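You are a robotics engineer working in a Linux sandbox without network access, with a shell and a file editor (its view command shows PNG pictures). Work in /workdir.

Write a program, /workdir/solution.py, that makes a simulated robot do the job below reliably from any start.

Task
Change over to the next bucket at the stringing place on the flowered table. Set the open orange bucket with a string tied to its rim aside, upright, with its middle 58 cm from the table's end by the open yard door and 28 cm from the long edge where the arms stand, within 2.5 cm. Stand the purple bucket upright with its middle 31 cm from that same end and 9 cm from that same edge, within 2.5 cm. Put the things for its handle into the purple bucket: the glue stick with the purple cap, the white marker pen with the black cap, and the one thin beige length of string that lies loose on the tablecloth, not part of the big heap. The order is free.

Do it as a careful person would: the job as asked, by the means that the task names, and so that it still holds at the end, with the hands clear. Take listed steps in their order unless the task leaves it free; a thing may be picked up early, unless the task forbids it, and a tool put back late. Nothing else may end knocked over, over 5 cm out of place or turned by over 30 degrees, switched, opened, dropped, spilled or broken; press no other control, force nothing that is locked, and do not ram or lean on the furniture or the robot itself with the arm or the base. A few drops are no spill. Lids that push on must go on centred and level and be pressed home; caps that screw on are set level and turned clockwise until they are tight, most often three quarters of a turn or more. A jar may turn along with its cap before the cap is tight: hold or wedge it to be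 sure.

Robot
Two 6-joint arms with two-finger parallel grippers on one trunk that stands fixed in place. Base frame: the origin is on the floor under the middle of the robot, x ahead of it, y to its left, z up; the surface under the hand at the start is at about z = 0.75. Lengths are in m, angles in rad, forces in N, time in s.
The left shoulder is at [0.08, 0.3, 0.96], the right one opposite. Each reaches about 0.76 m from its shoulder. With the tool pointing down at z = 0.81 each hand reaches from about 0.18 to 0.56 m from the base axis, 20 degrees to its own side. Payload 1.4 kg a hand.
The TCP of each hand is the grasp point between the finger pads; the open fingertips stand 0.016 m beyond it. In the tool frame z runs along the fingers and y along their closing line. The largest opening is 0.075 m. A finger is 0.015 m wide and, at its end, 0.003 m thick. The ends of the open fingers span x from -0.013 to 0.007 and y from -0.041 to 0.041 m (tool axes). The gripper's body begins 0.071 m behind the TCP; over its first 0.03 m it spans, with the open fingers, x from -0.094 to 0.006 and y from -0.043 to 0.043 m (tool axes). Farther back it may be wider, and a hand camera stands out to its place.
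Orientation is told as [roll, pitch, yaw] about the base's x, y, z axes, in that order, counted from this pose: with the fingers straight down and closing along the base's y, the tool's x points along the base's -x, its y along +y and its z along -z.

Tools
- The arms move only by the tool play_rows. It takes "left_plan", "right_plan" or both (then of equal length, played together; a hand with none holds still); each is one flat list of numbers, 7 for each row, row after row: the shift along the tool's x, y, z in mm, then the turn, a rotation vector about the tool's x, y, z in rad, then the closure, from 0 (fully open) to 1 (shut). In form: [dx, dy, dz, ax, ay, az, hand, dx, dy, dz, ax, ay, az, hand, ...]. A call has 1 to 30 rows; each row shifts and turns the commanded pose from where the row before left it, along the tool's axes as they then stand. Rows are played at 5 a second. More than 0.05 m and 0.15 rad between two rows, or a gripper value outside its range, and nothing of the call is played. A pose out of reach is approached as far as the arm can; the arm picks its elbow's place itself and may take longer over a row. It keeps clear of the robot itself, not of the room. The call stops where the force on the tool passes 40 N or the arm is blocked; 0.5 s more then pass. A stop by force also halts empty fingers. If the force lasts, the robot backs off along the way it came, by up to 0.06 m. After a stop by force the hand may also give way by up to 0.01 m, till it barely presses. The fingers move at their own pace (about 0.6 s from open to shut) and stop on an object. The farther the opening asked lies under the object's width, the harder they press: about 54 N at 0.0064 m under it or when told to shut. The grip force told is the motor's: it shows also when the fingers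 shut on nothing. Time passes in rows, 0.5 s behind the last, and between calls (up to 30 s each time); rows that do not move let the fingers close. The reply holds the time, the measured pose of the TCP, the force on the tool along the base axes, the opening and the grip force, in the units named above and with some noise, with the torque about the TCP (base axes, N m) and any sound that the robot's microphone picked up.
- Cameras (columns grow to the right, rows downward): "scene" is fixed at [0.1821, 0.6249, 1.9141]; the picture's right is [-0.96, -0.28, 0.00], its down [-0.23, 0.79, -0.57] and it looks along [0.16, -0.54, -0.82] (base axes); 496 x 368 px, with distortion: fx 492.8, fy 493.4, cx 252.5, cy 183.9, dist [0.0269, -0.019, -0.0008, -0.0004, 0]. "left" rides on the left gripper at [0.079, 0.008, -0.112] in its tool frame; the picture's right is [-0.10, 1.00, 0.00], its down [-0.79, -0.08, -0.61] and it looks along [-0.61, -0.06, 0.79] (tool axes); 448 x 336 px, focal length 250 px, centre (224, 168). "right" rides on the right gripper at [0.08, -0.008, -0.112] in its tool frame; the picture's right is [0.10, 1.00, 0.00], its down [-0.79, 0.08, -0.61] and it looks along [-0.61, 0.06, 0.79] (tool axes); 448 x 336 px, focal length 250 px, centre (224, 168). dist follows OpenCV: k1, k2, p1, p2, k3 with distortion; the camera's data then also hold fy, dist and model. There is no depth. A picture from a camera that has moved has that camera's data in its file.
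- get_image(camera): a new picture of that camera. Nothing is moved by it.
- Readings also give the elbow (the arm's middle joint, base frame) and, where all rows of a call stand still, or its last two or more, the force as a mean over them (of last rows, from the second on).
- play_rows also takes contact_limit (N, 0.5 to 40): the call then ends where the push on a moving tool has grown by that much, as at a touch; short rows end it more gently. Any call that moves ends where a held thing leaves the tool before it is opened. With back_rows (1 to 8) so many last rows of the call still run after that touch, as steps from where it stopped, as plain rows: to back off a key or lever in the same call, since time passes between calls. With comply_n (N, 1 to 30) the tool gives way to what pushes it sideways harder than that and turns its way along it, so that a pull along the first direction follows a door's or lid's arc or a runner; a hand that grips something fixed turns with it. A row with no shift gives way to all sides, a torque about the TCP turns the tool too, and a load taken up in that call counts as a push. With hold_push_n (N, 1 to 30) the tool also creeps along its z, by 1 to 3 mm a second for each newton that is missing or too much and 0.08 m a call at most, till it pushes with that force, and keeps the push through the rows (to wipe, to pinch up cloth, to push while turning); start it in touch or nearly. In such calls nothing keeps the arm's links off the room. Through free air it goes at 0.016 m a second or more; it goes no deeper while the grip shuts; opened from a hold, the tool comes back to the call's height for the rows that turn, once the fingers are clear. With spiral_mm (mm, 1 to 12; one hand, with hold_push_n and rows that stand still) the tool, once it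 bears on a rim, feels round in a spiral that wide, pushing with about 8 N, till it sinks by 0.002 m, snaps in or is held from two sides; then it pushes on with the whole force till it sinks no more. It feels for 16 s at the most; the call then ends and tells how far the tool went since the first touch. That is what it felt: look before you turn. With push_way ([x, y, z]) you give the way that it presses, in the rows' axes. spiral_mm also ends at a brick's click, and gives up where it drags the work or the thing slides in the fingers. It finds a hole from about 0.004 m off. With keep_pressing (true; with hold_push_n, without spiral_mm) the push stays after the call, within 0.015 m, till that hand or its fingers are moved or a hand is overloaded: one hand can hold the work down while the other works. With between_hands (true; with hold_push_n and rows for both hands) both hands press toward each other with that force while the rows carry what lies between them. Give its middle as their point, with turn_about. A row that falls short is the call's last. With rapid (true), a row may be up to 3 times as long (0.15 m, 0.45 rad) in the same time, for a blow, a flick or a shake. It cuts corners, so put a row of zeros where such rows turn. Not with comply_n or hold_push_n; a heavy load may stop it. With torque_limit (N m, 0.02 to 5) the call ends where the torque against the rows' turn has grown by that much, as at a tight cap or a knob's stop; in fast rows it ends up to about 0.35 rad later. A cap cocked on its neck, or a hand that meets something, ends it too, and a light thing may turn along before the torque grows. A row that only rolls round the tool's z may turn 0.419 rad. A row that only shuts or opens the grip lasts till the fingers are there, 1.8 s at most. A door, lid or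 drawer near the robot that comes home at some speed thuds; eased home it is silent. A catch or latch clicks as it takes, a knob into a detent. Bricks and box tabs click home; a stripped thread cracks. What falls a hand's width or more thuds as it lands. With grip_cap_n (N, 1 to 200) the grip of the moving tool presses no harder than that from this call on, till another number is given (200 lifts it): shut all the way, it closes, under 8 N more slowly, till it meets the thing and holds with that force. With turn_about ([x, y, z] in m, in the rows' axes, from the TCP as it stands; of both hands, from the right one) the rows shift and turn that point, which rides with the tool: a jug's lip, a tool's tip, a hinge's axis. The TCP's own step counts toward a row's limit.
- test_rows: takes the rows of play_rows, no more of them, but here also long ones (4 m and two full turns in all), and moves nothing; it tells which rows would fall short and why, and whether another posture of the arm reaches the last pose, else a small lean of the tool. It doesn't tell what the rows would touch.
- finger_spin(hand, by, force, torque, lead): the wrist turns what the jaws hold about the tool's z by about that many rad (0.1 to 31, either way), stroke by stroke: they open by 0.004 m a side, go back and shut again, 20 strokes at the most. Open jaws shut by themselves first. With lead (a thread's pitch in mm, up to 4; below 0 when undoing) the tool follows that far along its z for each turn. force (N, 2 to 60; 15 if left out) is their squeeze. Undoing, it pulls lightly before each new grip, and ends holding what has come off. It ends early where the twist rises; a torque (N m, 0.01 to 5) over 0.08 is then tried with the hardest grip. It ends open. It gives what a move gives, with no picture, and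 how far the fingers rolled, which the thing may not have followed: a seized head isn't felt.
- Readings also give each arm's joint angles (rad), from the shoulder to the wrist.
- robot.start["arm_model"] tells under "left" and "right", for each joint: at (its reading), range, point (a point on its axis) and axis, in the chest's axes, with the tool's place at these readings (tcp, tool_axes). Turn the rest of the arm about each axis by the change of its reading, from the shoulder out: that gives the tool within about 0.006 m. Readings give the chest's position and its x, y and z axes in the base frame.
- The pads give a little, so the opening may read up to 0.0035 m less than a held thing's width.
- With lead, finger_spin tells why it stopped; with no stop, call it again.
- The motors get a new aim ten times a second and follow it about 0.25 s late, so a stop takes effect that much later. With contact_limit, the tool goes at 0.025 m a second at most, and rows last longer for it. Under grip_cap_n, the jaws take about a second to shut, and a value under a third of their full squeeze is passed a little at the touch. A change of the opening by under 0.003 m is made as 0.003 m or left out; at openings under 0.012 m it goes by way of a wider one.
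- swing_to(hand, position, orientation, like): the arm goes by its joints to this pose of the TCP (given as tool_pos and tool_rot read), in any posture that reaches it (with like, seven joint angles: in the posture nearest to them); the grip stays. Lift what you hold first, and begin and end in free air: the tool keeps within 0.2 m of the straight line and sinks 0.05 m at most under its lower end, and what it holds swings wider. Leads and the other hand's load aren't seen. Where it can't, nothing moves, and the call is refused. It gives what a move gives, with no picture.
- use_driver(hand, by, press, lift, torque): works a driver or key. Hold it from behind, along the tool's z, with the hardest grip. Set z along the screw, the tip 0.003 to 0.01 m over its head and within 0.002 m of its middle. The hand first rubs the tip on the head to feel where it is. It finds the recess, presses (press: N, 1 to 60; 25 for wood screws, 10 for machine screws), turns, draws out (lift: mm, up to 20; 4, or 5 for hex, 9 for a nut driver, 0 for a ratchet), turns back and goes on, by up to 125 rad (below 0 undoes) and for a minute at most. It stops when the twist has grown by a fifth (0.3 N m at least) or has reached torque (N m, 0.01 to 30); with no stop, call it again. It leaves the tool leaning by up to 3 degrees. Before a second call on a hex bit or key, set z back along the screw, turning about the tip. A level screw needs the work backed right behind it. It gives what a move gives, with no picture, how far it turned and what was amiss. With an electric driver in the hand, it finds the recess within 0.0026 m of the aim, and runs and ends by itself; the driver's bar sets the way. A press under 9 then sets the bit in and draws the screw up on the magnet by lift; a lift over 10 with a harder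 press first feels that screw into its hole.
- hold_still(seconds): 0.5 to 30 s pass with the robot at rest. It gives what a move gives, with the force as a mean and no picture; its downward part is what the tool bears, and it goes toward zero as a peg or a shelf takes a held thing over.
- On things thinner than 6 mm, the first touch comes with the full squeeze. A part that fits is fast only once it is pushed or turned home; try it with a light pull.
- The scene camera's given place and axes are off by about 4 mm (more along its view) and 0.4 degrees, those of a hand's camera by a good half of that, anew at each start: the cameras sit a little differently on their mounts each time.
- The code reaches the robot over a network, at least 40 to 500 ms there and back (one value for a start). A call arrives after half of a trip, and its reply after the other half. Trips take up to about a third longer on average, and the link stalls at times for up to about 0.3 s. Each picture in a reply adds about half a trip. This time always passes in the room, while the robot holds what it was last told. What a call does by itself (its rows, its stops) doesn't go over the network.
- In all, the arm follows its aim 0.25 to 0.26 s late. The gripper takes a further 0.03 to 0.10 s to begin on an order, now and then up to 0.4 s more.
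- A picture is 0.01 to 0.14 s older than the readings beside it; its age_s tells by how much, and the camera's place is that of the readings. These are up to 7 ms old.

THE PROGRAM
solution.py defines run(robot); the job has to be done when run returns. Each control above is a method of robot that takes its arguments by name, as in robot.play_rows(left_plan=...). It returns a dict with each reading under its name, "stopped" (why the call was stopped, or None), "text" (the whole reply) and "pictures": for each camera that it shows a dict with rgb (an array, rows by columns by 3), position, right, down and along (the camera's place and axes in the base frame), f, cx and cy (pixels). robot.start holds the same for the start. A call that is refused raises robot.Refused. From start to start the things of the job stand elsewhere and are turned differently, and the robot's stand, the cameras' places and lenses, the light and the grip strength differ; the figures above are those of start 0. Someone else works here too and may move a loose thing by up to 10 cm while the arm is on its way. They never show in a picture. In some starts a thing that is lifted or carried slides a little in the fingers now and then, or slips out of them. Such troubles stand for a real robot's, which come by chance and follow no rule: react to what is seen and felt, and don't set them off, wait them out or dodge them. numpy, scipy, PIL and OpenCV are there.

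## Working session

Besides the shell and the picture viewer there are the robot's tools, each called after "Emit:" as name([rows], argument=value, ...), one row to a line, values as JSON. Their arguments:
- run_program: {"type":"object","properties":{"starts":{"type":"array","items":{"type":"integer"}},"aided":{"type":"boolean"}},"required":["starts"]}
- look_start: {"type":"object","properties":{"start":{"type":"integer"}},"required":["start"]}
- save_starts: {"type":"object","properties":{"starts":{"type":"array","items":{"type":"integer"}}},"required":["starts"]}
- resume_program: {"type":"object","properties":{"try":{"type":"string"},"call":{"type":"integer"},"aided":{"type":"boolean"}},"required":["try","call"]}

Start 0 reads:
clock: 0.0
left_tool_pos: [0.3978, 0.2973, 0.885]
left_tool_rot: [-0.009, -0.004, -0.01]
left_force: [0.0, 0.1, 0.2]
left_moment: [-0.03, -0.03, -0.01]
left_finger_gap: 0.075
left_finger_force: 0.1
left_joint angles: [0.005, 0.468, 0.0, 1.627, 1.045, 1.562, -0.005]
left_elbow: [0.1989, 0.299, 1.1959]
right_tool_pos: [0.398, -0.2994, 0.8845]
right_tool_rot: [-0.007, -0.004, 0.009]
right_force: [-0.6, -0.6, -0.3]
right_moment: [-0.03, -0.04, -0.03]
right_finger_gap: 0.075
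right_finger_force: 0.0
right_joint angles: [0.005, 0.468, 0.0, 1.628, 1.042, 1.578, -0.003]
right_elbow: [0.1991, -0.299, 1.1958]
chest position: [-0.0001, 0.0, 0.9599]
chest axes: [[1.0, 0.0, 0.0], [0.0, 1.0, 0.0], [0.0, 0.0, 1.0]]
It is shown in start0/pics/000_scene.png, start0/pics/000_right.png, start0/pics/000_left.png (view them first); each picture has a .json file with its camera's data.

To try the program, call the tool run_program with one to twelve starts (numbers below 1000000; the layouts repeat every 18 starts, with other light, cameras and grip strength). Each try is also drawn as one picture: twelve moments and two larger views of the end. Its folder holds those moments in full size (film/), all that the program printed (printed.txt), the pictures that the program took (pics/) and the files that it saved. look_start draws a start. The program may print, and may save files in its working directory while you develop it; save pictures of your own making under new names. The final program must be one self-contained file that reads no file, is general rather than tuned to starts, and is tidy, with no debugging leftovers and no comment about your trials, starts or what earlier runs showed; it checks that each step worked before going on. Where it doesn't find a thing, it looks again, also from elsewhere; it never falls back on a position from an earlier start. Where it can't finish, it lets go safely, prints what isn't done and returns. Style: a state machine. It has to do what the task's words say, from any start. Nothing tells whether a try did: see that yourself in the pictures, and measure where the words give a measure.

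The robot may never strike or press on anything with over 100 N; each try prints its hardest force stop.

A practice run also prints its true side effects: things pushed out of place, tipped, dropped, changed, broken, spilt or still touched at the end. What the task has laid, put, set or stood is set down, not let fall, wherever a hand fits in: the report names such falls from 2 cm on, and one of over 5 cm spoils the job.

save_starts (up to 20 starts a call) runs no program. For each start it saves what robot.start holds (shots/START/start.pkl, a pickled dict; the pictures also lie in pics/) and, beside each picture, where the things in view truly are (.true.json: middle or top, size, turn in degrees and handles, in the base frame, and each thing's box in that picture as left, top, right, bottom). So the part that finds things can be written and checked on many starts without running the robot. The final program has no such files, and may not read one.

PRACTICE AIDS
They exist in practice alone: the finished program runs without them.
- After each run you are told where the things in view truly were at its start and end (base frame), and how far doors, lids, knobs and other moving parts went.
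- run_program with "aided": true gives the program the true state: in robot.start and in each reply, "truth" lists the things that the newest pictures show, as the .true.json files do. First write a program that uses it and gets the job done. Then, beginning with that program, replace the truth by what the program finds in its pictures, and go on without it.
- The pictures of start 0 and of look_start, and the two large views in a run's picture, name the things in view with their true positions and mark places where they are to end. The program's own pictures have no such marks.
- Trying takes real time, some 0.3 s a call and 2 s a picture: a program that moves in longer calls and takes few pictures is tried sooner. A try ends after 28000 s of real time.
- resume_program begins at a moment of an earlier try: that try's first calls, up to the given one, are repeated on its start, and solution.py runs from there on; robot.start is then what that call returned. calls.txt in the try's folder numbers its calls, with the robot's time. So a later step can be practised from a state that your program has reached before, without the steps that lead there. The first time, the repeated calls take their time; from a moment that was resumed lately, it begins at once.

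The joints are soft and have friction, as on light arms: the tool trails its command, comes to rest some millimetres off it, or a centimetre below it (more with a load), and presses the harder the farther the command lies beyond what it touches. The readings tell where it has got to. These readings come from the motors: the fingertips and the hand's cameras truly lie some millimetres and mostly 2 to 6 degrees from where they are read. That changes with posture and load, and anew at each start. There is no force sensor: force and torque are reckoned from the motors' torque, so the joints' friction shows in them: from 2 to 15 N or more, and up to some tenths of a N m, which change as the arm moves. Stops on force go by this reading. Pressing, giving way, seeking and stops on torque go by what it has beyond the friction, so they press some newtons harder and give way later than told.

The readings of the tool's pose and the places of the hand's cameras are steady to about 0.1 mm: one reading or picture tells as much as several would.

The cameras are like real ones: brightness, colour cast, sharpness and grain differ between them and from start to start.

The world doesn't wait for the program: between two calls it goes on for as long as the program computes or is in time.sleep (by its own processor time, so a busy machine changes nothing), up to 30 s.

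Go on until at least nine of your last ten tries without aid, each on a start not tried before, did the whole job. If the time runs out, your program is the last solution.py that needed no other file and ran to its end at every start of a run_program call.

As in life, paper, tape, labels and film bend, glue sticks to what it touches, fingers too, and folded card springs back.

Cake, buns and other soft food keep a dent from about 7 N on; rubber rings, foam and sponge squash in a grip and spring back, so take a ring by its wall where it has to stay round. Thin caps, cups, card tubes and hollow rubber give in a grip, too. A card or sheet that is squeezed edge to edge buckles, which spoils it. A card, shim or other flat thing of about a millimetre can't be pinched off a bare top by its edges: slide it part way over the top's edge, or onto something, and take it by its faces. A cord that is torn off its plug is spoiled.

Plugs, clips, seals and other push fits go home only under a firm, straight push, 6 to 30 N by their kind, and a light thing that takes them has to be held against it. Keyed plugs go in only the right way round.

```bash
cd /workdir; ls -laR . | head -50; cat start0/pics/*.json; nproc; free -g; python3 -c "import cv2, scipy, numpy; print(cv2.__version__, scipy.__version__, numpy.__version__)"; pip list 2>/dev/null
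```

```text
.:
total 16
drwxr-xr-x  4 agent agent 4096 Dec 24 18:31 .
drwxr-xr-x 22 root  root  4096 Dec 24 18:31 ..
drwxr-xr-x  2 agent agent 4096 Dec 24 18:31 pics
drwxr-xr-x  3 agent agent 4096 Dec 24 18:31 start0

./pics:
total 8
drwxr-xr-x 2 agent agent 4096 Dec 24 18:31 .
drwxr-xr-x 4 agent agent 4096 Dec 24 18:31 ..

./start0:
total 12
drwxr-xr-x 3 agent agent 4096 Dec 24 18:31 .
drwxr-xr-x 4 agent agent 4096 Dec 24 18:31 ..
drwxr-xr-x 2 agent agent 4096 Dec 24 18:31 pics

./start0/pics:
total 780
drwxr-xr-x 2 agent agent   4096 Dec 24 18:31 .
drwxr-xr-x 3 agent agent   4096 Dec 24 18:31 ..
-rw-r--r-- 1 agent agent    197 Jan  1  1970 000_left.json
-rw-r--r-- 1 agent agent 210473 Jan  1  1970 000_left.png
-rw-r--r-- 1 agent agent    199 Jan  1  1970 000_right.json
-rw-r--r-- 1 agent agent 262771 Jan  1  1970 000_right.png
-rw-r--r-- 1 agent agent    278 Jan  1  1970 000_scene.json
-rw-r--r-- 1 agent agent 298860 Jan  1  1970 000_scene.png
{"position": [0.318, 0.3064, 0.9968], "right": [0.1086, 0.994, -0.0088], "down": [0.7844, -0.0803, 0.615], "along": [0.6106, -0.0736, -0.7885], "f": 249.8, "cx": 224.0, "cy": 168.0, "age_s": 0.022}{"position": [0.3176, -0.3073, 0.9966], "right": [-0.1057, 0.9944, -0.008], "down": [0.7841, 0.0882, 0.6144], "along": [0.6116, 0.0587, -0.7889], "f": 249.8, "cx": 224.0, "cy": 168.0, "age_s": 0.035}{"position": [0.1821, 0.6249, 1.9141], "right": [-0.9592, -0.2828, 0.0], "down": [-0.2331, 0.7906, -0.5662], "along": [0.1601, -0.5431, -0.8243], "f": 492.8, "cx": 252.5, "cy": 183.9, "fy": 493.4, "dist": [0.0269, -0.019, -0.0008, -0.0004, 0], "model": "radial", "age_s": 0.052}2
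               total        used        free      shared  buff/cache   available
Mem:               3           0           3           0           0           3
Swap:              0           0           0
4.12.0 1.16.1 2.3.5
```

View /workdir/start0/pics/000_scene.png

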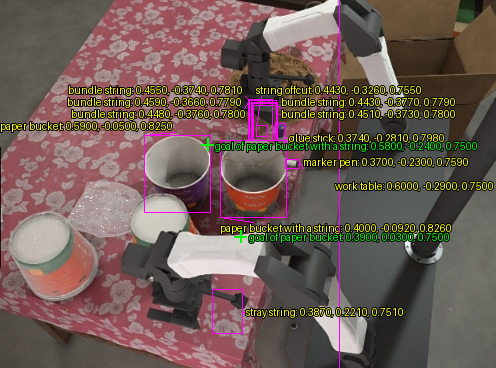

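View /workdir/start0/pics/000_right.png

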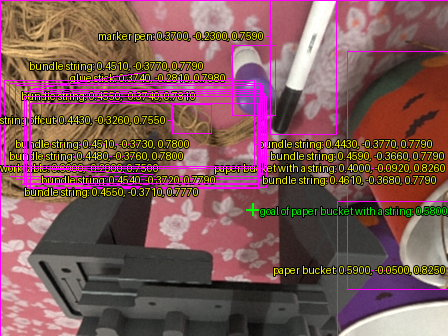

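View /workdir/start0/pics/000_left.png

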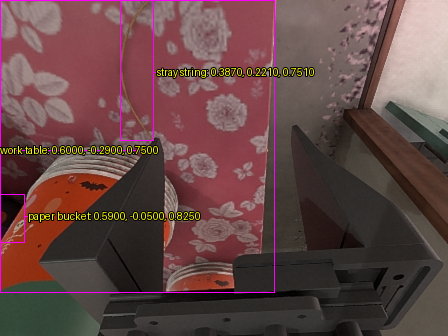

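Emit:
save_starts(starts=[0,1,2,3,4,5,6,7,8,9,10,11,12,13,14,15,16,17])

```text
shots/0: start.pkl, pics/000_scene.true.json, pics/000_right.true.json, pics/000_left.true.json
shots/1: start.pkl, pics/000_scene.true.json, pics/000_right.true.json, pics/000_left.true.json
shots/2: start.pkl, pics/000_scene.true.json, pics/000_right.true.json, pics/000_left.true.json
shots/3: start.pkl, pics/000_scene.true.json, pics/000_right.true.json, pics/000_left.true.json
shots/4: start.pkl, pics/000_scene.true.json, pics/000_right.true.json, pics/000_left.true.json
shots/5: start.pkl, pics/000_scene.true.json, pics/000_right.true.json, pics/000_left.true.json
shots/6: start.pkl, pics/000_scene.true.json, pics/000_right.true.json, pics/000_left.true.json
shots/7: start.pkl, pics/000_scene.true.json, pics/000_right.true.json, pics/000_left.true.json
shots/8: start.pkl, pics/000_scene.true.json, pics/000_right.true.json, pics/000_left.true.json
shots/9: start.pkl, pics/000_scene.true.json, pics/000_right.true.json, pics/000_left.true.json
shots/10: start.pkl, pics/000_scene.true.json, pics/000_right.true.json, pics/000_left.true.json
shots/11: start.pkl, pics/000_scene.true.json, pics/000_right.true.json, pics/000_left.true.json
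shots/12: start.pkl, pics/000_scene.true.json, pics/000_right.true.json, pics/000_left.true.json
shots/13: start.pkl, pics/000_scene.true.json, pics/000_right.true.json, pics/000_left.true.json
shots/14: start.pkl, pics/000_scene.true.json, pics/000_right.true.json, pics/000_left.true.json
shots/15: start.pkl, pics/000_scene.true.json, pics/000_right.true.json, pics/000_left.true.json
shots/16: start.pkl, pics/000_scene.true.json, pics/000_right.true.json, pics/000_left.true.json
shots/17: start.pkl, pics/000_scene.true.json, pics/000_right.true.json, pics/000_left.true.json
```

```bash
cd /workdir; ls -R shots/0; cat shots/0/pics/000_scene.true.json; python3 -c "
import pickle
s=pickle.load(open('shots/0/start.pkl','rb'))
for k,v in s.items():
    if k=='pictures':
        for c,p in v.items(): print(c,{a:(b if a!='rgb' else b.shape) for a,b in p.items()})
    else: print(k,v)
"
```

```text
shots/0:
pics
start.pkl

shots/0/pics:
000_left.json
000_left.png
000_left.true.json
000_right.json
000_right.png
000_right.true.json
000_scene.json
000_scene.png
000_scene.true.json
{"time_s": 0.0, "things": [{"name": "paper bucket with a string", "centre": [0.4, -0.092, 0.826], "size": [0.171, 0.173, 0.151], "yaw": -94.0, "tilt": 0, "foot_top_z": [0.75, 0.901], "box": [220, 140, 286, 217]}, {"name": "work table", "top": [0.6, -0.29, 0.75], "size": [1.22, 0.56], "yaw": -90.0, "box": [-1, -5, 339, 372]}, {"name": "paper bucket", "centre": [0.59, -0.05, 0.825], "size": [0.171, 0.171, 0.149], "yaw": -90.0, "tilt": 0, "foot_top_z": [0.75, 0.899], "box": [144, 135, 210, 212]}, {"name": "glue stick", "centre": [0.374, -0.281, 0.798], "size": [0.025, 0.024, 0.097], "yaw": 112.0, "tilt": 0, "foot_top_z": [0.75, 0.847], "box": [275, 123, 285, 150]}, {"name": "marker pen", "centre": [0.37,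 -0.23, 0.759], "size": [0.135, 0.02, 0.018], "yaw": 0.0, "tilt": 0, "foot_top_z": [0.75, 0.768], "box": [285, 159, 299, 168]}, {"name": "stray string", "centre": [0.387, 0.221, 0.751], "corners": [[0.482, 0.216, 0.751], [0.318, 0.283, 0.751], [0.329, 0.25, 0.751], [0.482, 0.216, 0.751]], "top_z": 0.751, "box": [212, 289, 242, 333]}, {"name": "bundle string", "centre": [0.451, -0.373, 0.78], "corners": [[0.514, -0.491, 0.804], [0.428, -0.249, 0.752], [0.428, -0.249, 0.752], [0.514, -0.491, 0.804]], "top_z": 0.813, "box": [251, 102, 277, 140]}, {"name": "bundle string", "centre": [0.443, -0.377, 0.779], "corners": [[0.5, -0.498, 0.803], [0.424, -0.257, 0.753], [0.424, -0.257, 0.753], [0.5, -0.498, 0.803]], "top_z": 0.814, "box": [253, 105, 277, 140]}, {"name": "bundle string", "centre": [0.448, -0.376, 0.78], "corners": [[0.51, -0.495, 0.805], [0.427, -0.252, 0.752], [0.427, -0.252, 0.752], [0.51, -0.495, 0.805]], "top_z": 0.813, "box": [252, 103, 277, 140]}, {"name": "bundle string", "centre": [0.459, -0.366, 0.779], "corners": [[0.519, -0.479, 0.809], [0.447, -0.239, 0.754], [0.447, -0.239, 0.754], [0.519, -0.479, 0.809]], "top_z": 0.812, "box": [248, 99, 272, 140]}, {"name": "string offcut", "centre": [0.443, -0.326, 0.755], "corners": [[0.458, -0.322, 0.757], [0.442, -0.304, 0.752], [0.431, -0.345, 0.756], [0.444, -0.344, 0.759]], "top_z": 0.759, "box": [256, 125, 267, 136]}, {"name": "bundle string", "centre": [0.455, -0.374, 0.781], "corners": [[0.519, -0.486, 0.805], [0.438, -0.253, 0.755], [0.438, -0.253, 0.755], [0.519, -0.486, 0.805]], "top_z": 0.813, "box": [249, 100, 276, 140]}, {"name": "bundle string", "centre": [0.454, -0.372, 0.779], "corners": [[0.517, -0.486, 0.804], [0.432, -0.247, 0.753], [0.432, -0.247, 0.753], [0.517, -0.486, 0.804]], "top_z": 0.809},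 {"name": "bundle string", "centre": [0.461, -0.368, 0.779], "corners": [[0.52, -0.476, 0.808], [0.449, -0.245, 0.751], [0.449, -0.245, 0.751], [0.52, -0.476, 0.808]], "top_z": 0.811}, {"name": "bundle string", "centre": [0.451, -0.377, 0.779], "corners": [[0.517, -0.494, 0.802], [0.429, -0.251, 0.751], [0.429, -0.251, 0.751], [0.517, -0.494, 0.802]], "top_z": 0.812}, {"name": "bundle string", "centre": [0.455, -0.371, 0.777], "corners": [[0.516, -0.481, 0.807], [0.436, -0.251, 0.751], [0.436, -0.251, 0.751], [0.516, -0.481, 0.807]], "top_z": 0.81}]}stopped None
text clock: 0.0
left_tool_pos: [0.3978, 0.2973, 0.885]
left_tool_rot: [-0.009, -0.004, -0.01]
left_force: [0.0, 0.1, 0.2]
left_moment: [-0.03, -0.03, -0.01]
left_finger_gap: 0.075
left_finger_force: 0.1
left_joint angles: [0.005, 0.468, 0.0, 1.627, 1.045, 1.562, -0.005]
left_elbow: [0.1989, 0.299, 1.1959]
right_tool_pos: [0.398, -0.2994, 0.8845]
right_tool_rot: [-0.007, -0.004, 0.009]
right_force: [-0.6, -0.6, -0.3]
right_moment: [-0.03, -0.04, -0.03]
right_finger_gap: 0.075
right_finger_force: 0.0
right_joint angles: [0.005, 0.468, 0.0, 1.628, 1.042, 1.578, -0.003]
right_elbow: [0.1991, -0.299, 1.1958]
chest position: [-0.0001, 0.0, 0.9599]
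chest axes: [[1.0, 0.0, 0.0], [0.0, 1.0, 0.0], [0.0, 0.0, 1.0]]
clock 0.0
left_tool_pos [0.3978, 0.2973, 0.885]
left_tool_rot [-0.009, -0.004, -0.01]
left_force [0.0, 0.1, 0.2]
left_moment [-0.03, -0.03, -0.01]
left_finger_gap 0.075
left_finger_force 0.1
left_joint angles [0.005, 0.468, 0.0, 1.627, 1.045, 1.562, -0.005]
left_elbow [0.1989, 0.299, 1.1959]
right_tool_pos [0.398, -0.2994, 0.8845]
right_tool_rot [-0.007, -0.004, 0.009]
right_force [-0.6, -0.6, -0.3]
right_moment [-0.03, -0.04, -0.03]
right_finger_gap 0.075
right_finger_force 0.0
right_joint angles [0.005, 0.468, 0.0, 1.628, 1.042, 1.578, -0.003]
right_elbow [0.1991, -0.299, 1.1958]
chest position [-0.0001, 0.0, 0.9599]
chest axes [[1.0, 0.0, 0.0], [0.0, 1.0, 0.0], [0.0, 0.0, 1.0]]
scene {'position': array([0.1821, 0.6249, 1.9141]), 'right': array([-0.9592, -0.2828,  0.    ]), 'down': array([-0.2331,  0.7906, -0.5662]), 'along': array([ 0.1601, -0.5431, -0.8243]), 'f': 492.8, 'cx': 252.5, 'cy': 183.9, 'fy': 493.4, 'dist': array([ 0.0269, -0.019 , -0.0008, -0.0004,  0.    ]), 'model': 'radial', 'age_s': 0.052, 'rgb': (368, 496, 3)}
right {'position': array([ 0.3176, -0.3073,  0.9966]), 'right': array([-0.1057,  0.9944, -0.008 ]), 'down': array([0.7841, 0.0882, 0.6144]), 'along': array([ 0.6116,  0.0587, -0.7889]), 'f': 249.8, 'cx': 224.0, 'cy': 168.0, 'age_s': 0.035, 'rgb': (336, 448, 3)}
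left {'position': array([0.318 , 0.3064, 0.9968]), 'right': array([ 0.1086,  0.994 , -0.0088]), 'down': array([ 0.7844, -0.0803,  0.615 ]), 'along': array([ 0.6106, -0.0736, -0.7885]), 'f': 249.8, 'cx': 224.0, 'cy': 168.0, 'age_s': 0.022, 'rgb': (336, 448, 3)}
arm_model {'left': {'at': [0.00541, 0.46705, 0.0, 1.62595, 1.04563, 1.56224, -0.00506], 'range': [[-2.58309, 3.01942], [-1.53589, 2.05949], [0.0, 0.0], [0.03491, 3.05433], [-1.53589, 1.53589], [0.03491, 3.10669], [-2.05949, 2.05949]], 'point': [[0.06, 0.3, -0.0409], [0.08, 0.2999, 0.0], [0.08, 0.2999, 0.0], [0.1989, 0.2992, 0.2357], [0.4411, 0.2979, 0.1655], [0.4808, 0.2978, 0.0916], [0.4414, 0.2977, 0.0562]], 'axis': [[0.0, 0.0, -1.0], [0.0053, 1.0, 0.0], [0.0, 0.0, 0.0], [0.0053, 1.0, 0.0], [0.0053, 1.0, 0.0], [1.0, -0.0053, 0.0028], [-0.0028, 0.0086, 1.0]], 'slides': [False, False, False, False, False, False, False], 'tcp': [0.3978, 0.297, -0.0749], 'tool_axes': [[-0.9999, 0.0104, -0.0029], [0.0105, 0.9999, -0.0086], [0.0028, -0.0086, -1.0]]}, 'right': {'at': [0.00541, 0.46757, 0.0, 1.62752, 1.04283, 1.57813, -0.00332], 'range': [[-2.58309, 3.01942], [-1.53589, 2.05949], [0.0, 0.0], [0.03491, 3.05433], [-1.53589, 1.53589], [0.03491, 3.10669], [-2.05949, 2.05949]], 'point': [[0.06, -0.3, -0.0409], [0.08, -0.2999, 0.0], [0.08, -0.2999, 0.0], [0.199, -0.2992, 0.2357], [0.4411, -0.2979, 0.1649], [0.4809, -0.2977, 0.0911], [0.4415, -0.2982, 0.0556]], 'axis': [[0.0, 0.0, 1.0], [-0.0055, 1.0, 0.0], [0.0, 0.0, 0.0], [-0.0055, 1.0, 0.0], [-0.0055, 1.0, 0.0], [-1.0, -0.0055, -0.0036], [0.0036, -0.0072, -1.0]], 'slides': [False, False, False, False, False, False, False], 'tcp': [0.398, -0.2995, -0.0755], 'tool_axes': [[-1.0, -0.0089, -0.0036], [-0.0089, 0.9999, -0.0073], [0.0036, -0.0072, -1.0]]}}
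```

```bash
cd /workdir; mkdir -p tmp; cat > tmp/mont.py <<'E'
import pickle, numpy as np, cv2, json
def load(i): return pickle.load(open(f'shots/{i}/start.pkl','rb'))
for g in range(3):
    ims=[]
    for i in range(g*6,g*6+6):
        s=load(i); im=s['scene']['rgb'] if 'scene' in s else s['pictures']['scene']['rgb']
        im=cv2.resize(im[:,:,::-1],None,fx=1.3,fy=1.3,interpolation=cv2.INTER_CUBIC).copy()
        cv2.putText(im,str(i),(5,25),0,1,(0,255,255),2)
        ims.append(im)
    cv2.imwrite(f'tmp/m{g}.png',np.vstack([np.hstack(ims[:3]),np.hstack(ims[3:])]))
for i in range(18):
    t=json.load(open(f'shots/{i}/pics/000_scene.true.json'))
    s=load(i)
    print(i, s.keys() if i==0 else '', s['left_tool_pos'], s['right_tool_pos'], s['scene']['position'],s['scene']['f'])
    seen=set()
    for c in ['scene','left','right']:
      t=json.load(open(f'shots/{i}/pics/000_{c}.true.json'))
      for th in t['things']:
        if th['name']=='bundle string' or th['name'] in seen: continue
        seen.add(th['name'])
        print('   ',{k:v for k,v in th.items() if k!='box'})
E
python3 tmp/mont.py
```

```text
Traceback (most recent call last):
  File "/workdir/tmp/mont.py", line 14, in <module>
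    print(i, s.keys() if i==0 else '', s['left_tool_pos'], s['right_tool_pos'], s['scene']['position'],s['scene']['f'])
                                                                                ~^^^^^^^^^
KeyError: 'scene'
```

```bash
cd /workdir; sed -i "s/s\['scene'\]\['position'\],s\['scene'\]\['f'\]/s['pictures']['scene']['position'],s['pictures']['scene']['f']/" tmp/mont.py; python3 tmp/mont.py
```

```text
0 dict_keys(['stopped', 'text', 'clock', 'left_tool_pos', 'left_tool_rot', 'left_force', 'left_moment', 'left_finger_gap', 'left_finger_force', 'left_joint angles', 'left_elbow', 'right_tool_pos', 'right_tool_rot', 'right_force', 'right_moment', 'right_finger_gap', 'right_finger_force', 'right_joint angles', 'right_elbow', 'chest position', 'chest axes', 'pictures', 'arm_model']) [0.3978, 0.2973, 0.885] [0.398, -0.2994, 0.8845] [0.1821 0.6249 1.9141] 492.8
    {'name': 'paper bucket with a string', 'centre': [0.4, -0.092, 0.826], 'size': [0.171, 0.173, 0.151], 'yaw': -94.0, 'tilt': 0, 'foot_top_z': [0.75, 0.901]}
    {'name': 'work table', 'top': [0.6, -0.29, 0.75], 'size': [1.22, 0.56], 'yaw': -90.0}
    {'name': 'paper bucket', 'centre': [0.59, -0.05, 0.825], 'size': [0.171, 0.171, 0.149], 'yaw': -90.0, 'tilt': 0, 'foot_top_z': [0.75, 0.899]}
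    {'name': 'glue stick', 'centre': [0.374, -0.281, 0.798], 'size': [0.025, 0.024, 0.097], 'yaw': 112.0, 'tilt': 0, 'foot_top_z': [0.75, 0.847]}
    {'name': 'marker pen', 'centre': [0.37, -0.23, 0.759], 'size': [0.135, 0.02, 0.018], 'yaw': 0.0, 'tilt': 0, 'foot_top_z': [0.75, 0.768]}
    {'name': 'stray string', 'centre': [0.387, 0.221, 0.751], 'corners': [[0.482, 0.216, 0.751], [0.318, 0.283, 0.751], [0.329, 0.25, 0.751], [0.482, 0.216, 0.751]], 'top_z': 0.751}
    {'name': 'string offcut', 'centre': [0.443, -0.326, 0.755], 'corners': [[0.458, -0.322, 0.757], [0.442, -0.304, 0.752], [0.431, -0.345, 0.756], [0.444, -0.344, 0.759]], 'top_z': 0.759}
1  [0.2997, 0.2442, 0.8859] [0.3943, -0.2993, 0.8847] [0.8851 0.2625 1.5478] 492.8
    {'name': 'paper bucket with a string', 'centre': [0.295, 0.01, 0.826], 'size': [0.171, 0.173, 0.151], 'yaw': 177.0, 'tilt': 0, 'foot_top_z': [0.75, 0.901]}
    {'name': 'work table', 'top': [0.5, -0.19, 0.75], 'size': [1.22, 0.56], 'yaw': -90.0}
    {'name': 'paper bucket', 'centre': [0.49, 0.05, 0.825], 'size': [0.171, 0.171, 0.149], 'yaw': -90.0, 'tilt': 0, 'foot_top_z': [0.75, 0.899]}
    {'name': 'glue stick', 'centre': [0.263, -0.231, 0.798], 'size': [0.025, 0.024, 0.097], 'yaw': 174.0, 'tilt': 0, 'foot_top_z': [0.75, 0.847]}
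    {'name': 'marker pen', 'centre': [0.27, -0.13, 0.759], 'size': [0.135, 0.02, 0.018], 'yaw': 0.0, 'tilt': 0, 'foot_top_z': [0.75, 0.768]}
    {'name': 'stray string', 'centre': [0.287, 0.321, 0.751], 'corners': [[0.382, 0.316, 0.751], [0.218, 0.383, 0.751], [0.229, 0.35, 0.751], [0.382, 0.316, 0.751]], 'top_z': 0.751}
    {'name': 'string offcut', 'centre': [0.401, -0.31, 0.791], 'corners': [[0.45, -0.384, 0.792], [0.371, -0.246, 0.751], [0.371, -0.246, 0.751], [0.45, -0.384, 0.792]], 'top_z': 0.803}
2  [0.3926, 0.2993, 0.8896] [0.398, -0.2993, 0.8845] [1.0967 0.2578 1.8899] 492.8
    {'name': 'paper bucket with a string', 'centre': [0.415, -0.04, 0.826], 'size': [0.171, 0.173, 0.151], 'yaw': -66.0, 'tilt': 0, 'foot_top_z': [0.75, 0.901]}
    {'name': 'work table', 'top': [0.6, -0.24, 0.75], 'size': [1.22, 0.56], 'yaw': -90.0}
    {'name': 'paper bucket', 'centre': [0.59, 0.0, 0.825], 'size': [0.171, 0.171, 0.149], 'yaw': -90.0, 'tilt': 0, 'foot_top_z': [0.75, 0.899]}
    {'name': 'glue stick', 'centre': [0.355, -0.25, 0.798], 'size': [0.025, 0.024, 0.097], 'yaw': -126.0, 'tilt': 0, 'foot_top_z': [0.75, 0.847]}
    {'name': 'marker pen', 'centre': [0.37, -0.18, 0.759], 'size': [0.135, 0.02, 0.018], 'yaw': 0.0, 'tilt': 0, 'foot_top_z': [0.75, 0.768]}
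    {'name': 'stray string', 'centre': [0.387, 0.271, 0.751], 'corners': [[0.482, 0.266, 0.751], [0.318, 0.333, 0.751], [0.329, 0.3, 0.751], [0.482, 0.266, 0.751]], 'top_z': 0.751}
3  [0.2991, 0.2461, 0.8845] [0.3991, -0.3009, 0.8843] [1.104  0.4105 1.7817] 492.8
    {'name': 'paper bucket with a string', 'centre': [0.315, 0.01, 0.826], 'size': [0.171, 0.173, 0.151], 'yaw': -66.0, 'tilt': 0, 'foot_top_z': [0.75, 0.901]}
    {'name': 'work table', 'top': [0.5, -0.19, 0.75], 'size': [1.22, 0.56], 'yaw': -90.0}
    {'name': 'paper bucket', 'centre': [0.49, 0.05, 0.825], 'size': [0.171, 0.171, 0.149], 'yaw': -90.0, 'tilt': 0, 'foot_top_z': [0.75, 0.899]}
    {'name': 'glue stick', 'centre': [0.282, -0.235, 0.798], 'size': [0.025, 0.024, 0.097], 'yaw': 49.0, 'tilt': 0, 'foot_top_z': [0.75, 0.847]}
    {'name': 'marker pen', 'centre': [0.27, -0.13, 0.759], 'size': [0.135, 0.02, 0.018], 'yaw': 0.0, 'tilt': 0, 'foot_top_z': [0.75, 0.768]}
    {'name': 'stray string', 'centre': [0.287, 0.321, 0.751], 'corners': [[0.382, 0.316, 0.751], [0.218, 0.383, 0.751], [0.229, 0.35, 0.751], [0.382, 0.316, 0.751]], 'top_z': 0.751}
    {'name': 'string offcut', 'centre': [0.401, -0.31, 0.791], 'corners': [[0.45, -0.384, 0.792], [0.371, -0.246, 0.751], [0.371, -0.246, 0.751], [0.45, -0.384, 0.792]], 'top_z': 0.803}
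4  [0.3069, 0.2998, 0.8845] [0.3968, -0.2999, 0.8842] [1.1614 0.2329 1.8861] 492.8
    {'name': 'paper bucket with a string', 'centre': [0.415, 0.01, 0.826], 'size': [0.171, 0.173, 0.151], 'yaw': -66.0, 'tilt': 0, 'foot_top_z': [0.75, 0.901]}
    {'name': 'work table', 'top': [0.6, -0.19, 0.75], 'size': [1.22, 0.56], 'yaw': -90.0}
    {'name': 'paper bucket', 'centre': [0.59, 0.05, 0.825], 'size': [0.171, 0.171, 0.149], 'yaw': -90.0, 'tilt': 0, 'foot_top_z': [0.75, 0.899]}
    {'name': 'glue stick', 'centre': [0.379, -0.171, 0.798], 'size': [0.025, 0.024, 0.097], 'yaw': -123.0, 'tilt': 0, 'foot_top_z': [0.75, 0.847]}
    {'name': 'marker pen', 'centre': [0.37, -0.13, 0.759], 'size': [0.135, 0.02, 0.018], 'yaw': 0.0, 'tilt': 0, 'foot_top_z': [0.75, 0.768]}
    {'name': 'stray string', 'centre': [0.387, 0.321, 0.751], 'corners': [[0.482, 0.316, 0.751], [0.318, 0.383, 0.751], [0.329, 0.35, 0.751], [0.482, 0.316, 0.751]], 'top_z': 0.751}
    {'name': 'string offcut', 'centre': [0.376, -0.313, 0.766], 'corners': [[0.43, -0.214, 0.751], [0.43, -0.214, 0.751], [0.366, -0.426, 0.803], [0.366, -0.426, 0.803]], 'top_z': 0.803}
5  [0.3029, 0.3009, 0.8903] [0.3988, -0.2996, 0.8849] [1.1304 0.4603 1.7255] 492.8
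    {'name': 'paper bucket with a string', 'centre': [0.365, -0.04, 0.826], 'size': [0.171, 0.173, 0.151], 'yaw': -66.0, 'tilt': 0, 'foot_top_z': [0.75, 0.901]}
    {'name': 'work table', 'top': [0.55, -0.24, 0.75], 'size': [1.22, 0.56], 'yaw': -90.0}
    {'name': 'paper bucket', 'centre': [0.54, 0.0, 0.825], 'size': [0.171, 0.171, 0.149], 'yaw': -90.0, 'tilt': 0, 'foot_top_z': [0.75, 0.899]}
    {'name': 'glue stick', 'centre': [0.33, -0.251, 0.798], 'size': [0.025, 0.024, 0.097], 'yaw': -29.0, 'tilt': 0, 'foot_top_z': [0.75, 0.847]}
    {'name': 'marker pen', 'centre': [0.32, -0.18, 0.759], 'size': [0.135, 0.02, 0.018], 'yaw': 0.0, 'tilt': 0, 'foot_top_z': [0.75, 0.768]}
    {'name': 'stray string', 'centre': [0.337, 0.271, 0.751], 'corners': [[0.432, 0.266, 0.751], [0.268, 0.333, 0.751], [0.279, 0.3, 0.751], [0.432, 0.266, 0.751]], 'top_z': 0.751}
6  [0.3972, 0.3005, 0.8852] [0.3966, -0.3007, 0.8845] [1.1622 0.4446 1.7529] 492.8
    {'name': 'paper bucket with a string', 'centre': [0.387, -0.05, 0.826], 'size': [0.171, 0.173, 0.151], 'yaw': 102.0, 'tilt': 0, 'foot_top_z': [0.75, 0.901]}
    {'name': 'work table', 'top': [0.6, -0.24, 0.75], 'size': [1.22, 0.56], 'yaw': -90.0}
    {'name': 'paper bucket', 'centre': [0.59, 0.0, 0.825], 'size': [0.171, 0.171, 0.149], 'yaw': -90.0, 'tilt': 0, 'foot_top_z': [0.75, 0.899]}
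    {'name': 'glue stick', 'centre': [0.362, -0.227, 0.798], 'size': [0.025, 0.024, 0.097], 'yaw': 110.0, 'tilt': 0, 'foot_top_z': [0.75, 0.847]}
    {'name': 'marker pen', 'centre': [0.37, -0.18, 0.759], 'size': [0.135, 0.02, 0.018], 'yaw': 0.0, 'tilt': 0, 'foot_top_z': [0.75, 0.768]}
    {'name': 'stray string', 'centre': [0.387, 0.271, 0.751], 'corners': [[0.482, 0.266, 0.751], [0.318, 0.333, 0.751], [0.329, 0.3, 0.751], [0.482, 0.266, 0.751]], 'top_z': 0.751}
7  [0.3971, 0.2991, 0.8855] [0.3974, -0.3031, 0.8848] [0.9858 0.2187 1.441 ] 492.8
    {'name': 'paper bucket with a string', 'centre': [0.365, -0.09, 0.826], 'size': [0.171, 0.173, 0.151], 'yaw': -66.0, 'tilt': 0, 'foot_top_z': [0.75, 0.901]}
    {'name': 'work table', 'top': [0.55, -0.29, 0.75], 'size': [1.22, 0.56], 'yaw': -90.0}
    {'name': 'paper bucket', 'centre': [0.54, -0.05, 0.825], 'size': [0.171, 0.171, 0.149], 'yaw': -90.0, 'tilt': 0, 'foot_top_z': [0.75, 0.899]}
    {'name': 'glue stick', 'centre': [0.307, -0.308, 0.798], 'size': [0.025, 0.024, 0.097], 'yaw': -134.0, 'tilt': 0, 'foot_top_z': [0.75, 0.847]}
    {'name': 'marker pen', 'centre': [0.32, -0.23, 0.759], 'size': [0.135, 0.02, 0.018], 'yaw': 0.0, 'tilt': 0, 'foot_top_z': [0.75, 0.768]}
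    {'name': 'stray string', 'centre': [0.337, 0.221, 0.751], 'corners': [[0.432, 0.216, 0.751], [0.268, 0.283, 0.751], [0.279, 0.25, 0.751], [0.432, 0.216, 0.751]], 'top_z': 0.751}
8  [0.3971, 0.3001, 0.8866] [0.394, -0.2997, 0.8854] [1.0678 0.1332 1.9093] 492.8
    {'name': 'paper bucket with a string', 'centre': [0.346, -0.103, 0.826], 'size': [0.171, 0.173, 0.151], 'yaw': 177.0, 'tilt': 0, 'foot_top_z': [0.75, 0.901]}
    {'name': 'work table', 'top': [0.55, -0.29, 0.75], 'size': [1.22, 0.56], 'yaw': -90.0}
    {'name': 'paper bucket', 'centre': [0.54, -0.05, 0.825], 'size': [0.171, 0.171, 0.149], 'yaw': -90.0, 'tilt': 0, 'foot_top_z': [0.75, 0.899]}
    {'name': 'glue stick', 'centre': [0.273, -0.318, 0.798], 'size': [0.025, 0.024, 0.097], 'yaw': 103.0, 'tilt': 0, 'foot_top_z': [0.75, 0.847]}
    {'name': 'marker pen', 'centre': [0.32, -0.23, 0.759], 'size': [0.135, 0.02, 0.018], 'yaw': 0.0, 'tilt': 0, 'foot_top_z': [0.75, 0.768]}
    {'name': 'stray string', 'centre': [0.337, 0.221, 0.751], 'corners': [[0.432, 0.216, 0.751], [0.268, 0.283, 0.751], [0.279, 0.25, 0.751], [0.432, 0.216, 0.751]], 'top_z': 0.751}
    {'name': 'string offcut', 'centre': [0.411, -0.307, 0.757], 'corners': [[0.424, -0.315, 0.759], [0.415, -0.286, 0.755], [0.393, -0.309, 0.754], [0.4, -0.319, 0.759]], 'top_z': 0.759}
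9  [0.3055, 0.3017, 0.8847] [0.3056, -0.3, 0.8844] [0.7443 0.2997 1.6386] 492.8
    {'name': 'paper bucket with a string', 'centre': [0.365, -0.04, 0.826], 'size': [0.171, 0.173, 0.151], 'yaw': -66.0, 'tilt': 0, 'foot_top_z': [0.75, 0.901]}
    {'name': 'work table', 'top': [0.55, -0.24, 0.75], 'size': [1.22, 0.56], 'yaw': -90.0}
    {'name': 'paper bucket', 'centre': [0.54, 0.0, 0.825], 'size': [0.171, 0.171, 0.149], 'yaw': -90.0, 'tilt': 0, 'foot_top_z': [0.75, 0.899]}
    {'name': 'glue stick', 'centre': [0.271, -0.281, 0.798], 'size': [0.025, 0.024, 0.097], 'yaw': 48.0, 'tilt': 0, 'foot_top_z': [0.75, 0.847]}
    {'name': 'marker pen', 'centre': [0.32, -0.18, 0.759], 'size': [0.135, 0.02, 0.018], 'yaw': 0.0, 'tilt': 0, 'foot_top_z': [0.75, 0.768]}
    {'name': 'stray string', 'centre': [0.337, 0.271, 0.751], 'corners': [[0.432, 0.266, 0.751], [0.268, 0.333, 0.751], [0.279, 0.3, 0.751], [0.432, 0.266, 0.751]], 'top_z': 0.751}
    {'name': 'string offcut', 'centre': [0.326, -0.363, 0.766], 'corners': [[0.38, -0.264, 0.751], [0.38, -0.264, 0.751], [0.316, -0.476, 0.803], [0.316, -0.476, 0.803]], 'top_z': 0.803}
10  [0.2993, 0.2441, 0.8853] [0.3973, -0.2979, 0.8844] [-0.0784 -0.3619  1.6368] 400.8
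    {'name': 'paper bucket with a string', 'centre': [0.315, 0.01, 0.826], 'size': [0.171, 0.173, 0.151], 'yaw': -66.0, 'tilt': 0, 'foot_top_z': [0.75, 0.901]}
    {'name': 'paper bucket', 'centre': [0.49, 0.05, 0.825], 'size': [0.171, 0.171, 0.149], 'yaw': -90.0, 'tilt': 0, 'foot_top_z': [0.75, 0.899]}
    {'name': 'glue stick', 'centre': [0.218, -0.2, 0.798], 'size': [0.025, 0.024, 0.097], 'yaw': 66.0, 'tilt': 0, 'foot_top_z': [0.75, 0.847]}
    {'name': 'marker pen', 'centre': [0.281, -0.129, 0.759], 'size': [0.135, 0.02, 0.018], 'yaw': 180.0, 'tilt': 0, 'foot_top_z': [0.75, 0.768]}
    {'name': 'stray string', 'centre': [0.287, 0.321, 0.751], 'corners': [[0.382, 0.316, 0.751], [0.218, 0.383, 0.751], [0.229, 0.35, 0.751], [0.382, 0.316, 0.751]], 'top_z': 0.751}
    {'name': 'string offcut', 'centre': [0.401, -0.31, 0.791], 'corners': [[0.45, -0.384, 0.792], [0.371, -0.246, 0.751], [0.371, -0.246, 0.751], [0.45, -0.384, 0.792]], 'top_z': 0.803}
11  [0.3975, 0.3002, 0.8857] [0.3989, -0.2999, 0.8844] [0.9064 0.0419 1.6293] 476.0
    {'name': 'paper bucket with a string', 'centre': [0.415, -0.04, 0.826], 'size': [0.171, 0.173, 0.151], 'yaw': -66.0, 'tilt': 0, 'foot_top_z': [0.75, 0.901]}
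    {'name': 'work table', 'top': [0.6, -0.24, 0.75], 'size': [1.22, 0.56], 'yaw': -90.0}
    {'name': 'paper bucket', 'centre': [0.59, 0.0, 0.825], 'size': [0.171, 0.171, 0.149], 'yaw': -90.0, 'tilt': 0, 'foot_top_z': [0.75, 0.899]}
    {'name': 'glue stick', 'centre': [0.367, -0.235, 0.798], 'size': [0.025, 0.024, 0.097], 'yaw': -98.0, 'tilt': 0, 'foot_top_z': [0.75, 0.847]}
    {'name': 'marker pen', 'centre': [0.37, -0.18, 0.759], 'size': [0.135, 0.02, 0.018], 'yaw': 0.0, 'tilt': 0, 'foot_top_z': [0.75, 0.768]}
    {'name': 'stray string', 'centre': [0.387, 0.271, 0.751], 'corners': [[0.482, 0.266, 0.751], [0.318, 0.333, 0.751], [0.329, 0.3, 0.751], [0.482, 0.266, 0.751]], 'top_z': 0.751}
12  [0.3975, 0.3003, 0.8851] [0.3978, -0.2986, 0.8844] [0.9812 0.2836 1.4165] 492.8
    {'name': 'paper bucket with a string', 'centre': [0.365, -0.09, 0.826], 'size': [0.171, 0.173, 0.151], 'yaw': -66.0, 'tilt': 0, 'foot_top_z': [0.75, 0.901]}
    {'name': 'work table', 'top': [0.55, -0.29, 0.75], 'size': [1.22, 0.56], 'yaw': -90.0}
    {'name': 'paper bucket', 'centre': [0.54, -0.05, 0.825], 'size': [0.171, 0.171, 0.149], 'yaw': -90.0, 'tilt': 0, 'foot_top_z': [0.75, 0.899]}
    {'name': 'glue stick', 'centre': [0.292, -0.302, 0.798], 'size': [0.025, 0.024, 0.097], 'yaw': 155.0, 'tilt': 0, 'foot_top_z': [0.75, 0.847]}
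    {'name': 'marker pen', 'centre': [0.32, -0.23, 0.759], 'size': [0.135, 0.02, 0.018], 'yaw': 0.0, 'tilt': 0, 'foot_top_z': [0.75, 0.768]}
    {'name': 'stray string', 'centre': [0.337, 0.221, 0.751], 'corners': [[0.432, 0.216, 0.751], [0.268, 0.283, 0.751], [0.279, 0.25, 0.751], [0.432, 0.216, 0.751]], 'top_z': 0.751}
    {'name': 'string offcut', 'centre': [0.411, -0.307, 0.757], 'corners': [[0.424, -0.315, 0.759], [0.415, -0.286, 0.755], [0.393, -0.309, 0.754], [0.4, -0.319, 0.759]], 'top_z': 0.759}
13  [0.307, 0.3006, 0.8848] [0.3967, -0.2995, 0.8846] [0.8659 0.3614 1.562 ] 492.8
    {'name': 'paper bucket with a string', 'centre': [0.365, 0.01, 0.826], 'size': [0.171, 0.173, 0.151], 'yaw': -66.0, 'tilt': 0, 'foot_top_z': [0.75, 0.901]}
    {'name': 'work table', 'top': [0.55, -0.19, 0.75], 'size': [1.22, 0.56], 'yaw': -90.0}
    {'name': 'paper bucket', 'centre': [0.54, 0.05, 0.825], 'size': [0.171, 0.171, 0.149], 'yaw': -90.0, 'tilt': 0, 'foot_top_z': [0.75, 0.899]}
    {'name': 'glue stick', 'centre': [0.262, -0.205, 0.798], 'size': [0.025, 0.024, 0.097], 'yaw': 159.0, 'tilt': 0, 'foot_top_z': [0.75, 0.847]}
    {'name': 'marker pen', 'centre': [0.32, -0.13, 0.759], 'size': [0.135, 0.02, 0.018], 'yaw': 0.0, 'tilt': 0, 'foot_top_z': [0.75, 0.768]}
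    {'name': 'stray string', 'centre': [0.337, 0.321, 0.751], 'corners': [[0.432, 0.316, 0.751], [0.268, 0.383, 0.751], [0.279, 0.35, 0.751], [0.432, 0.316, 0.751]], 'top_z': 0.751}
    {'name': 'string offcut', 'centre': [0.451, -0.31, 0.791], 'corners': [[0.5, -0.384, 0.792], [0.421, -0.246, 0.751], [0.421, -0.246, 0.751], [0.5, -0.384, 0.792]], 'top_z': 0.803}
14  [0.307, 0.2978, 0.8847] [0.3973, -0.2989, 0.8842] [ 0.8219 -0.274   1.6315] 492.8
    {'name': 'paper bucket with a string', 'centre': [0.365, 0.01, 0.826], 'size': [0.171, 0.173, 0.151], 'yaw': -66.0, 'tilt': 0, 'foot_top_z': [0.75, 0.901]}
    {'name': 'paper bucket', 'centre': [0.54, 0.05, 0.825], 'size': [0.171, 0.171, 0.149], 'yaw': -90.0, 'tilt': 0, 'foot_top_z': [0.75, 0.899]}
    {'name': 'glue stick', 'centre': [0.299, -0.176, 0.798], 'size': [0.025, 0.024, 0.097], 'yaw': -173.0, 'tilt': 0, 'foot_top_z': [0.75, 0.847]}
    {'name': 'marker pen', 'centre': [0.32, -0.13, 0.759], 'size': [0.135, 0.02, 0.018], 'yaw': 0.0, 'tilt': 0, 'foot_top_z': [0.75, 0.768]}
    {'name': 'stray string', 'centre': [0.337, 0.321, 0.751], 'corners': [[0.432, 0.316, 0.751], [0.268, 0.383, 0.751], [0.279, 0.35, 0.751], [0.432, 0.316, 0.751]], 'top_z': 0.751}
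    {'name': 'string offcut', 'centre': [0.451, -0.31, 0.791], 'corners': [[0.5, -0.384, 0.792], [0.421, -0.246, 0.751], [0.421, -0.246, 0.751], [0.5, -0.384, 0.792]], 'top_z': 0.803}
15  [0.3032, 0.2997, 0.8884] [0.3952, -0.2997, 0.8842] [0.8851 0.228  1.5634] 492.8
    {'name': 'paper bucket with a string', 'centre': [0.365, -0.04, 0.826], 'size': [0.171, 0.173, 0.151], 'yaw': -66.0, 'tilt': 0, 'foot_top_z': [0.75, 0.901]}
    {'name': 'work table', 'top': [0.55, -0.24, 0.75], 'size': [1.22, 0.56], 'yaw': -90.0}
    {'name': 'paper bucket', 'centre': [0.54, 0.0, 0.825], 'size': [0.171, 0.171, 0.149], 'yaw': -90.0, 'tilt': 0, 'foot_top_z': [0.75, 0.899]}
    {'name': 'glue stick', 'centre': [0.282, -0.258, 0.798], 'size': [0.025, 0.024, 0.097], 'yaw': 45.0, 'tilt': 0, 'foot_top_z': [0.75, 0.847]}
    {'name': 'marker pen', 'centre': [0.32, -0.18, 0.759], 'size': [0.135, 0.02, 0.018], 'yaw': 0.0, 'tilt': 0, 'foot_top_z': [0.75, 0.768]}
    {'name': 'stray string', 'centre': [0.337, 0.271, 0.751], 'corners': [[0.432, 0.266, 0.751], [0.268, 0.333, 0.751], [0.279, 0.3, 0.751], [0.432, 0.266, 0.751]], 'top_z': 0.751}
16  [0.395, 0.2977, 0.8875] [0.3938, -0.3026, 0.8846] [1.018  0.167  1.4608] 492.8
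    {'name': 'paper bucket with a string', 'centre': [0.415, -0.09, 0.826], 'size': [0.171, 0.173, 0.151], 'yaw': -66.0, 'tilt': 0, 'foot_top_z': [0.75, 0.901]}
    {'name': 'work table', 'top': [0.6, -0.29, 0.75], 'size': [1.22, 0.56], 'yaw': -90.0}
    {'name': 'paper bucket', 'centre': [0.59, -0.05, 0.825], 'size': [0.171, 0.171, 0.149], 'yaw': -90.0, 'tilt': 0, 'foot_top_z': [0.75, 0.899]}
    {'name': 'glue stick', 'centre': [0.359, -0.276, 0.798], 'size': [0.025, 0.024, 0.097], 'yaw': -110.0, 'tilt': 0, 'foot_top_z': [0.75, 0.847]}
    {'name': 'marker pen', 'centre': [0.37, -0.23, 0.759], 'size': [0.135, 0.02, 0.018], 'yaw': 0.0, 'tilt': 0, 'foot_top_z': [0.75, 0.768]}
    {'name': 'stray string', 'centre': [0.387, 0.221, 0.751], 'corners': [[0.482, 0.216, 0.751], [0.318, 0.283, 0.751], [0.329, 0.25, 0.751], [0.482, 0.216, 0.751]], 'top_z': 0.751}
    {'name': 'string offcut', 'centre': [0.443, -0.326, 0.755], 'corners': [[0.458, -0.322, 0.757], [0.442, -0.304, 0.752], [0.431, -0.345, 0.756], [0.444, -0.344, 0.759]], 'top_z': 0.759}
17  [0.3974, 0.2988, 0.885] [0.3971, -0.2995, 0.8842] [1.6577 0.2108 1.9072] 492.8
    {'name': 'paper bucket with a string', 'centre': [0.415, -0.04, 0.826], 'size': [0.171, 0.173, 0.151], 'yaw': -66.0, 'tilt': 0, 'foot_top_z': [0.75, 0.901]}
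    {'name': 'work table', 'top': [0.6, -0.24, 0.75], 'size': [1.22, 0.56], 'yaw': -90.0}
    {'name': 'paper bucket', 'centre': [0.59, 0.0, 0.825], 'size': [0.171, 0.171, 0.149], 'yaw': -90.0, 'tilt': 0, 'foot_top_z': [0.75, 0.899]}
    {'name': 'glue stick', 'centre': [0.368, -0.291, 0.798], 'size': [0.025, 0.024, 0.097], 'yaw': 14.0, 'tilt': 0, 'foot_top_z': [0.75, 0.847]}
    {'name': 'marker pen', 'centre': [0.37, -0.18, 0.759], 'size': [0.135, 0.02, 0.018], 'yaw': 0.0, 'tilt': 0, 'foot_top_z': [0.75, 0.768]}
    {'name': 'stray string', 'centre': [0.387, 0.271, 0.751], 'corners': [[0.482, 0.266, 0.751], [0.318, 0.333, 0.751], [0.329, 0.3, 0.751], [0.482, 0.266, 0.751]], 'top_z': 0.751}
```

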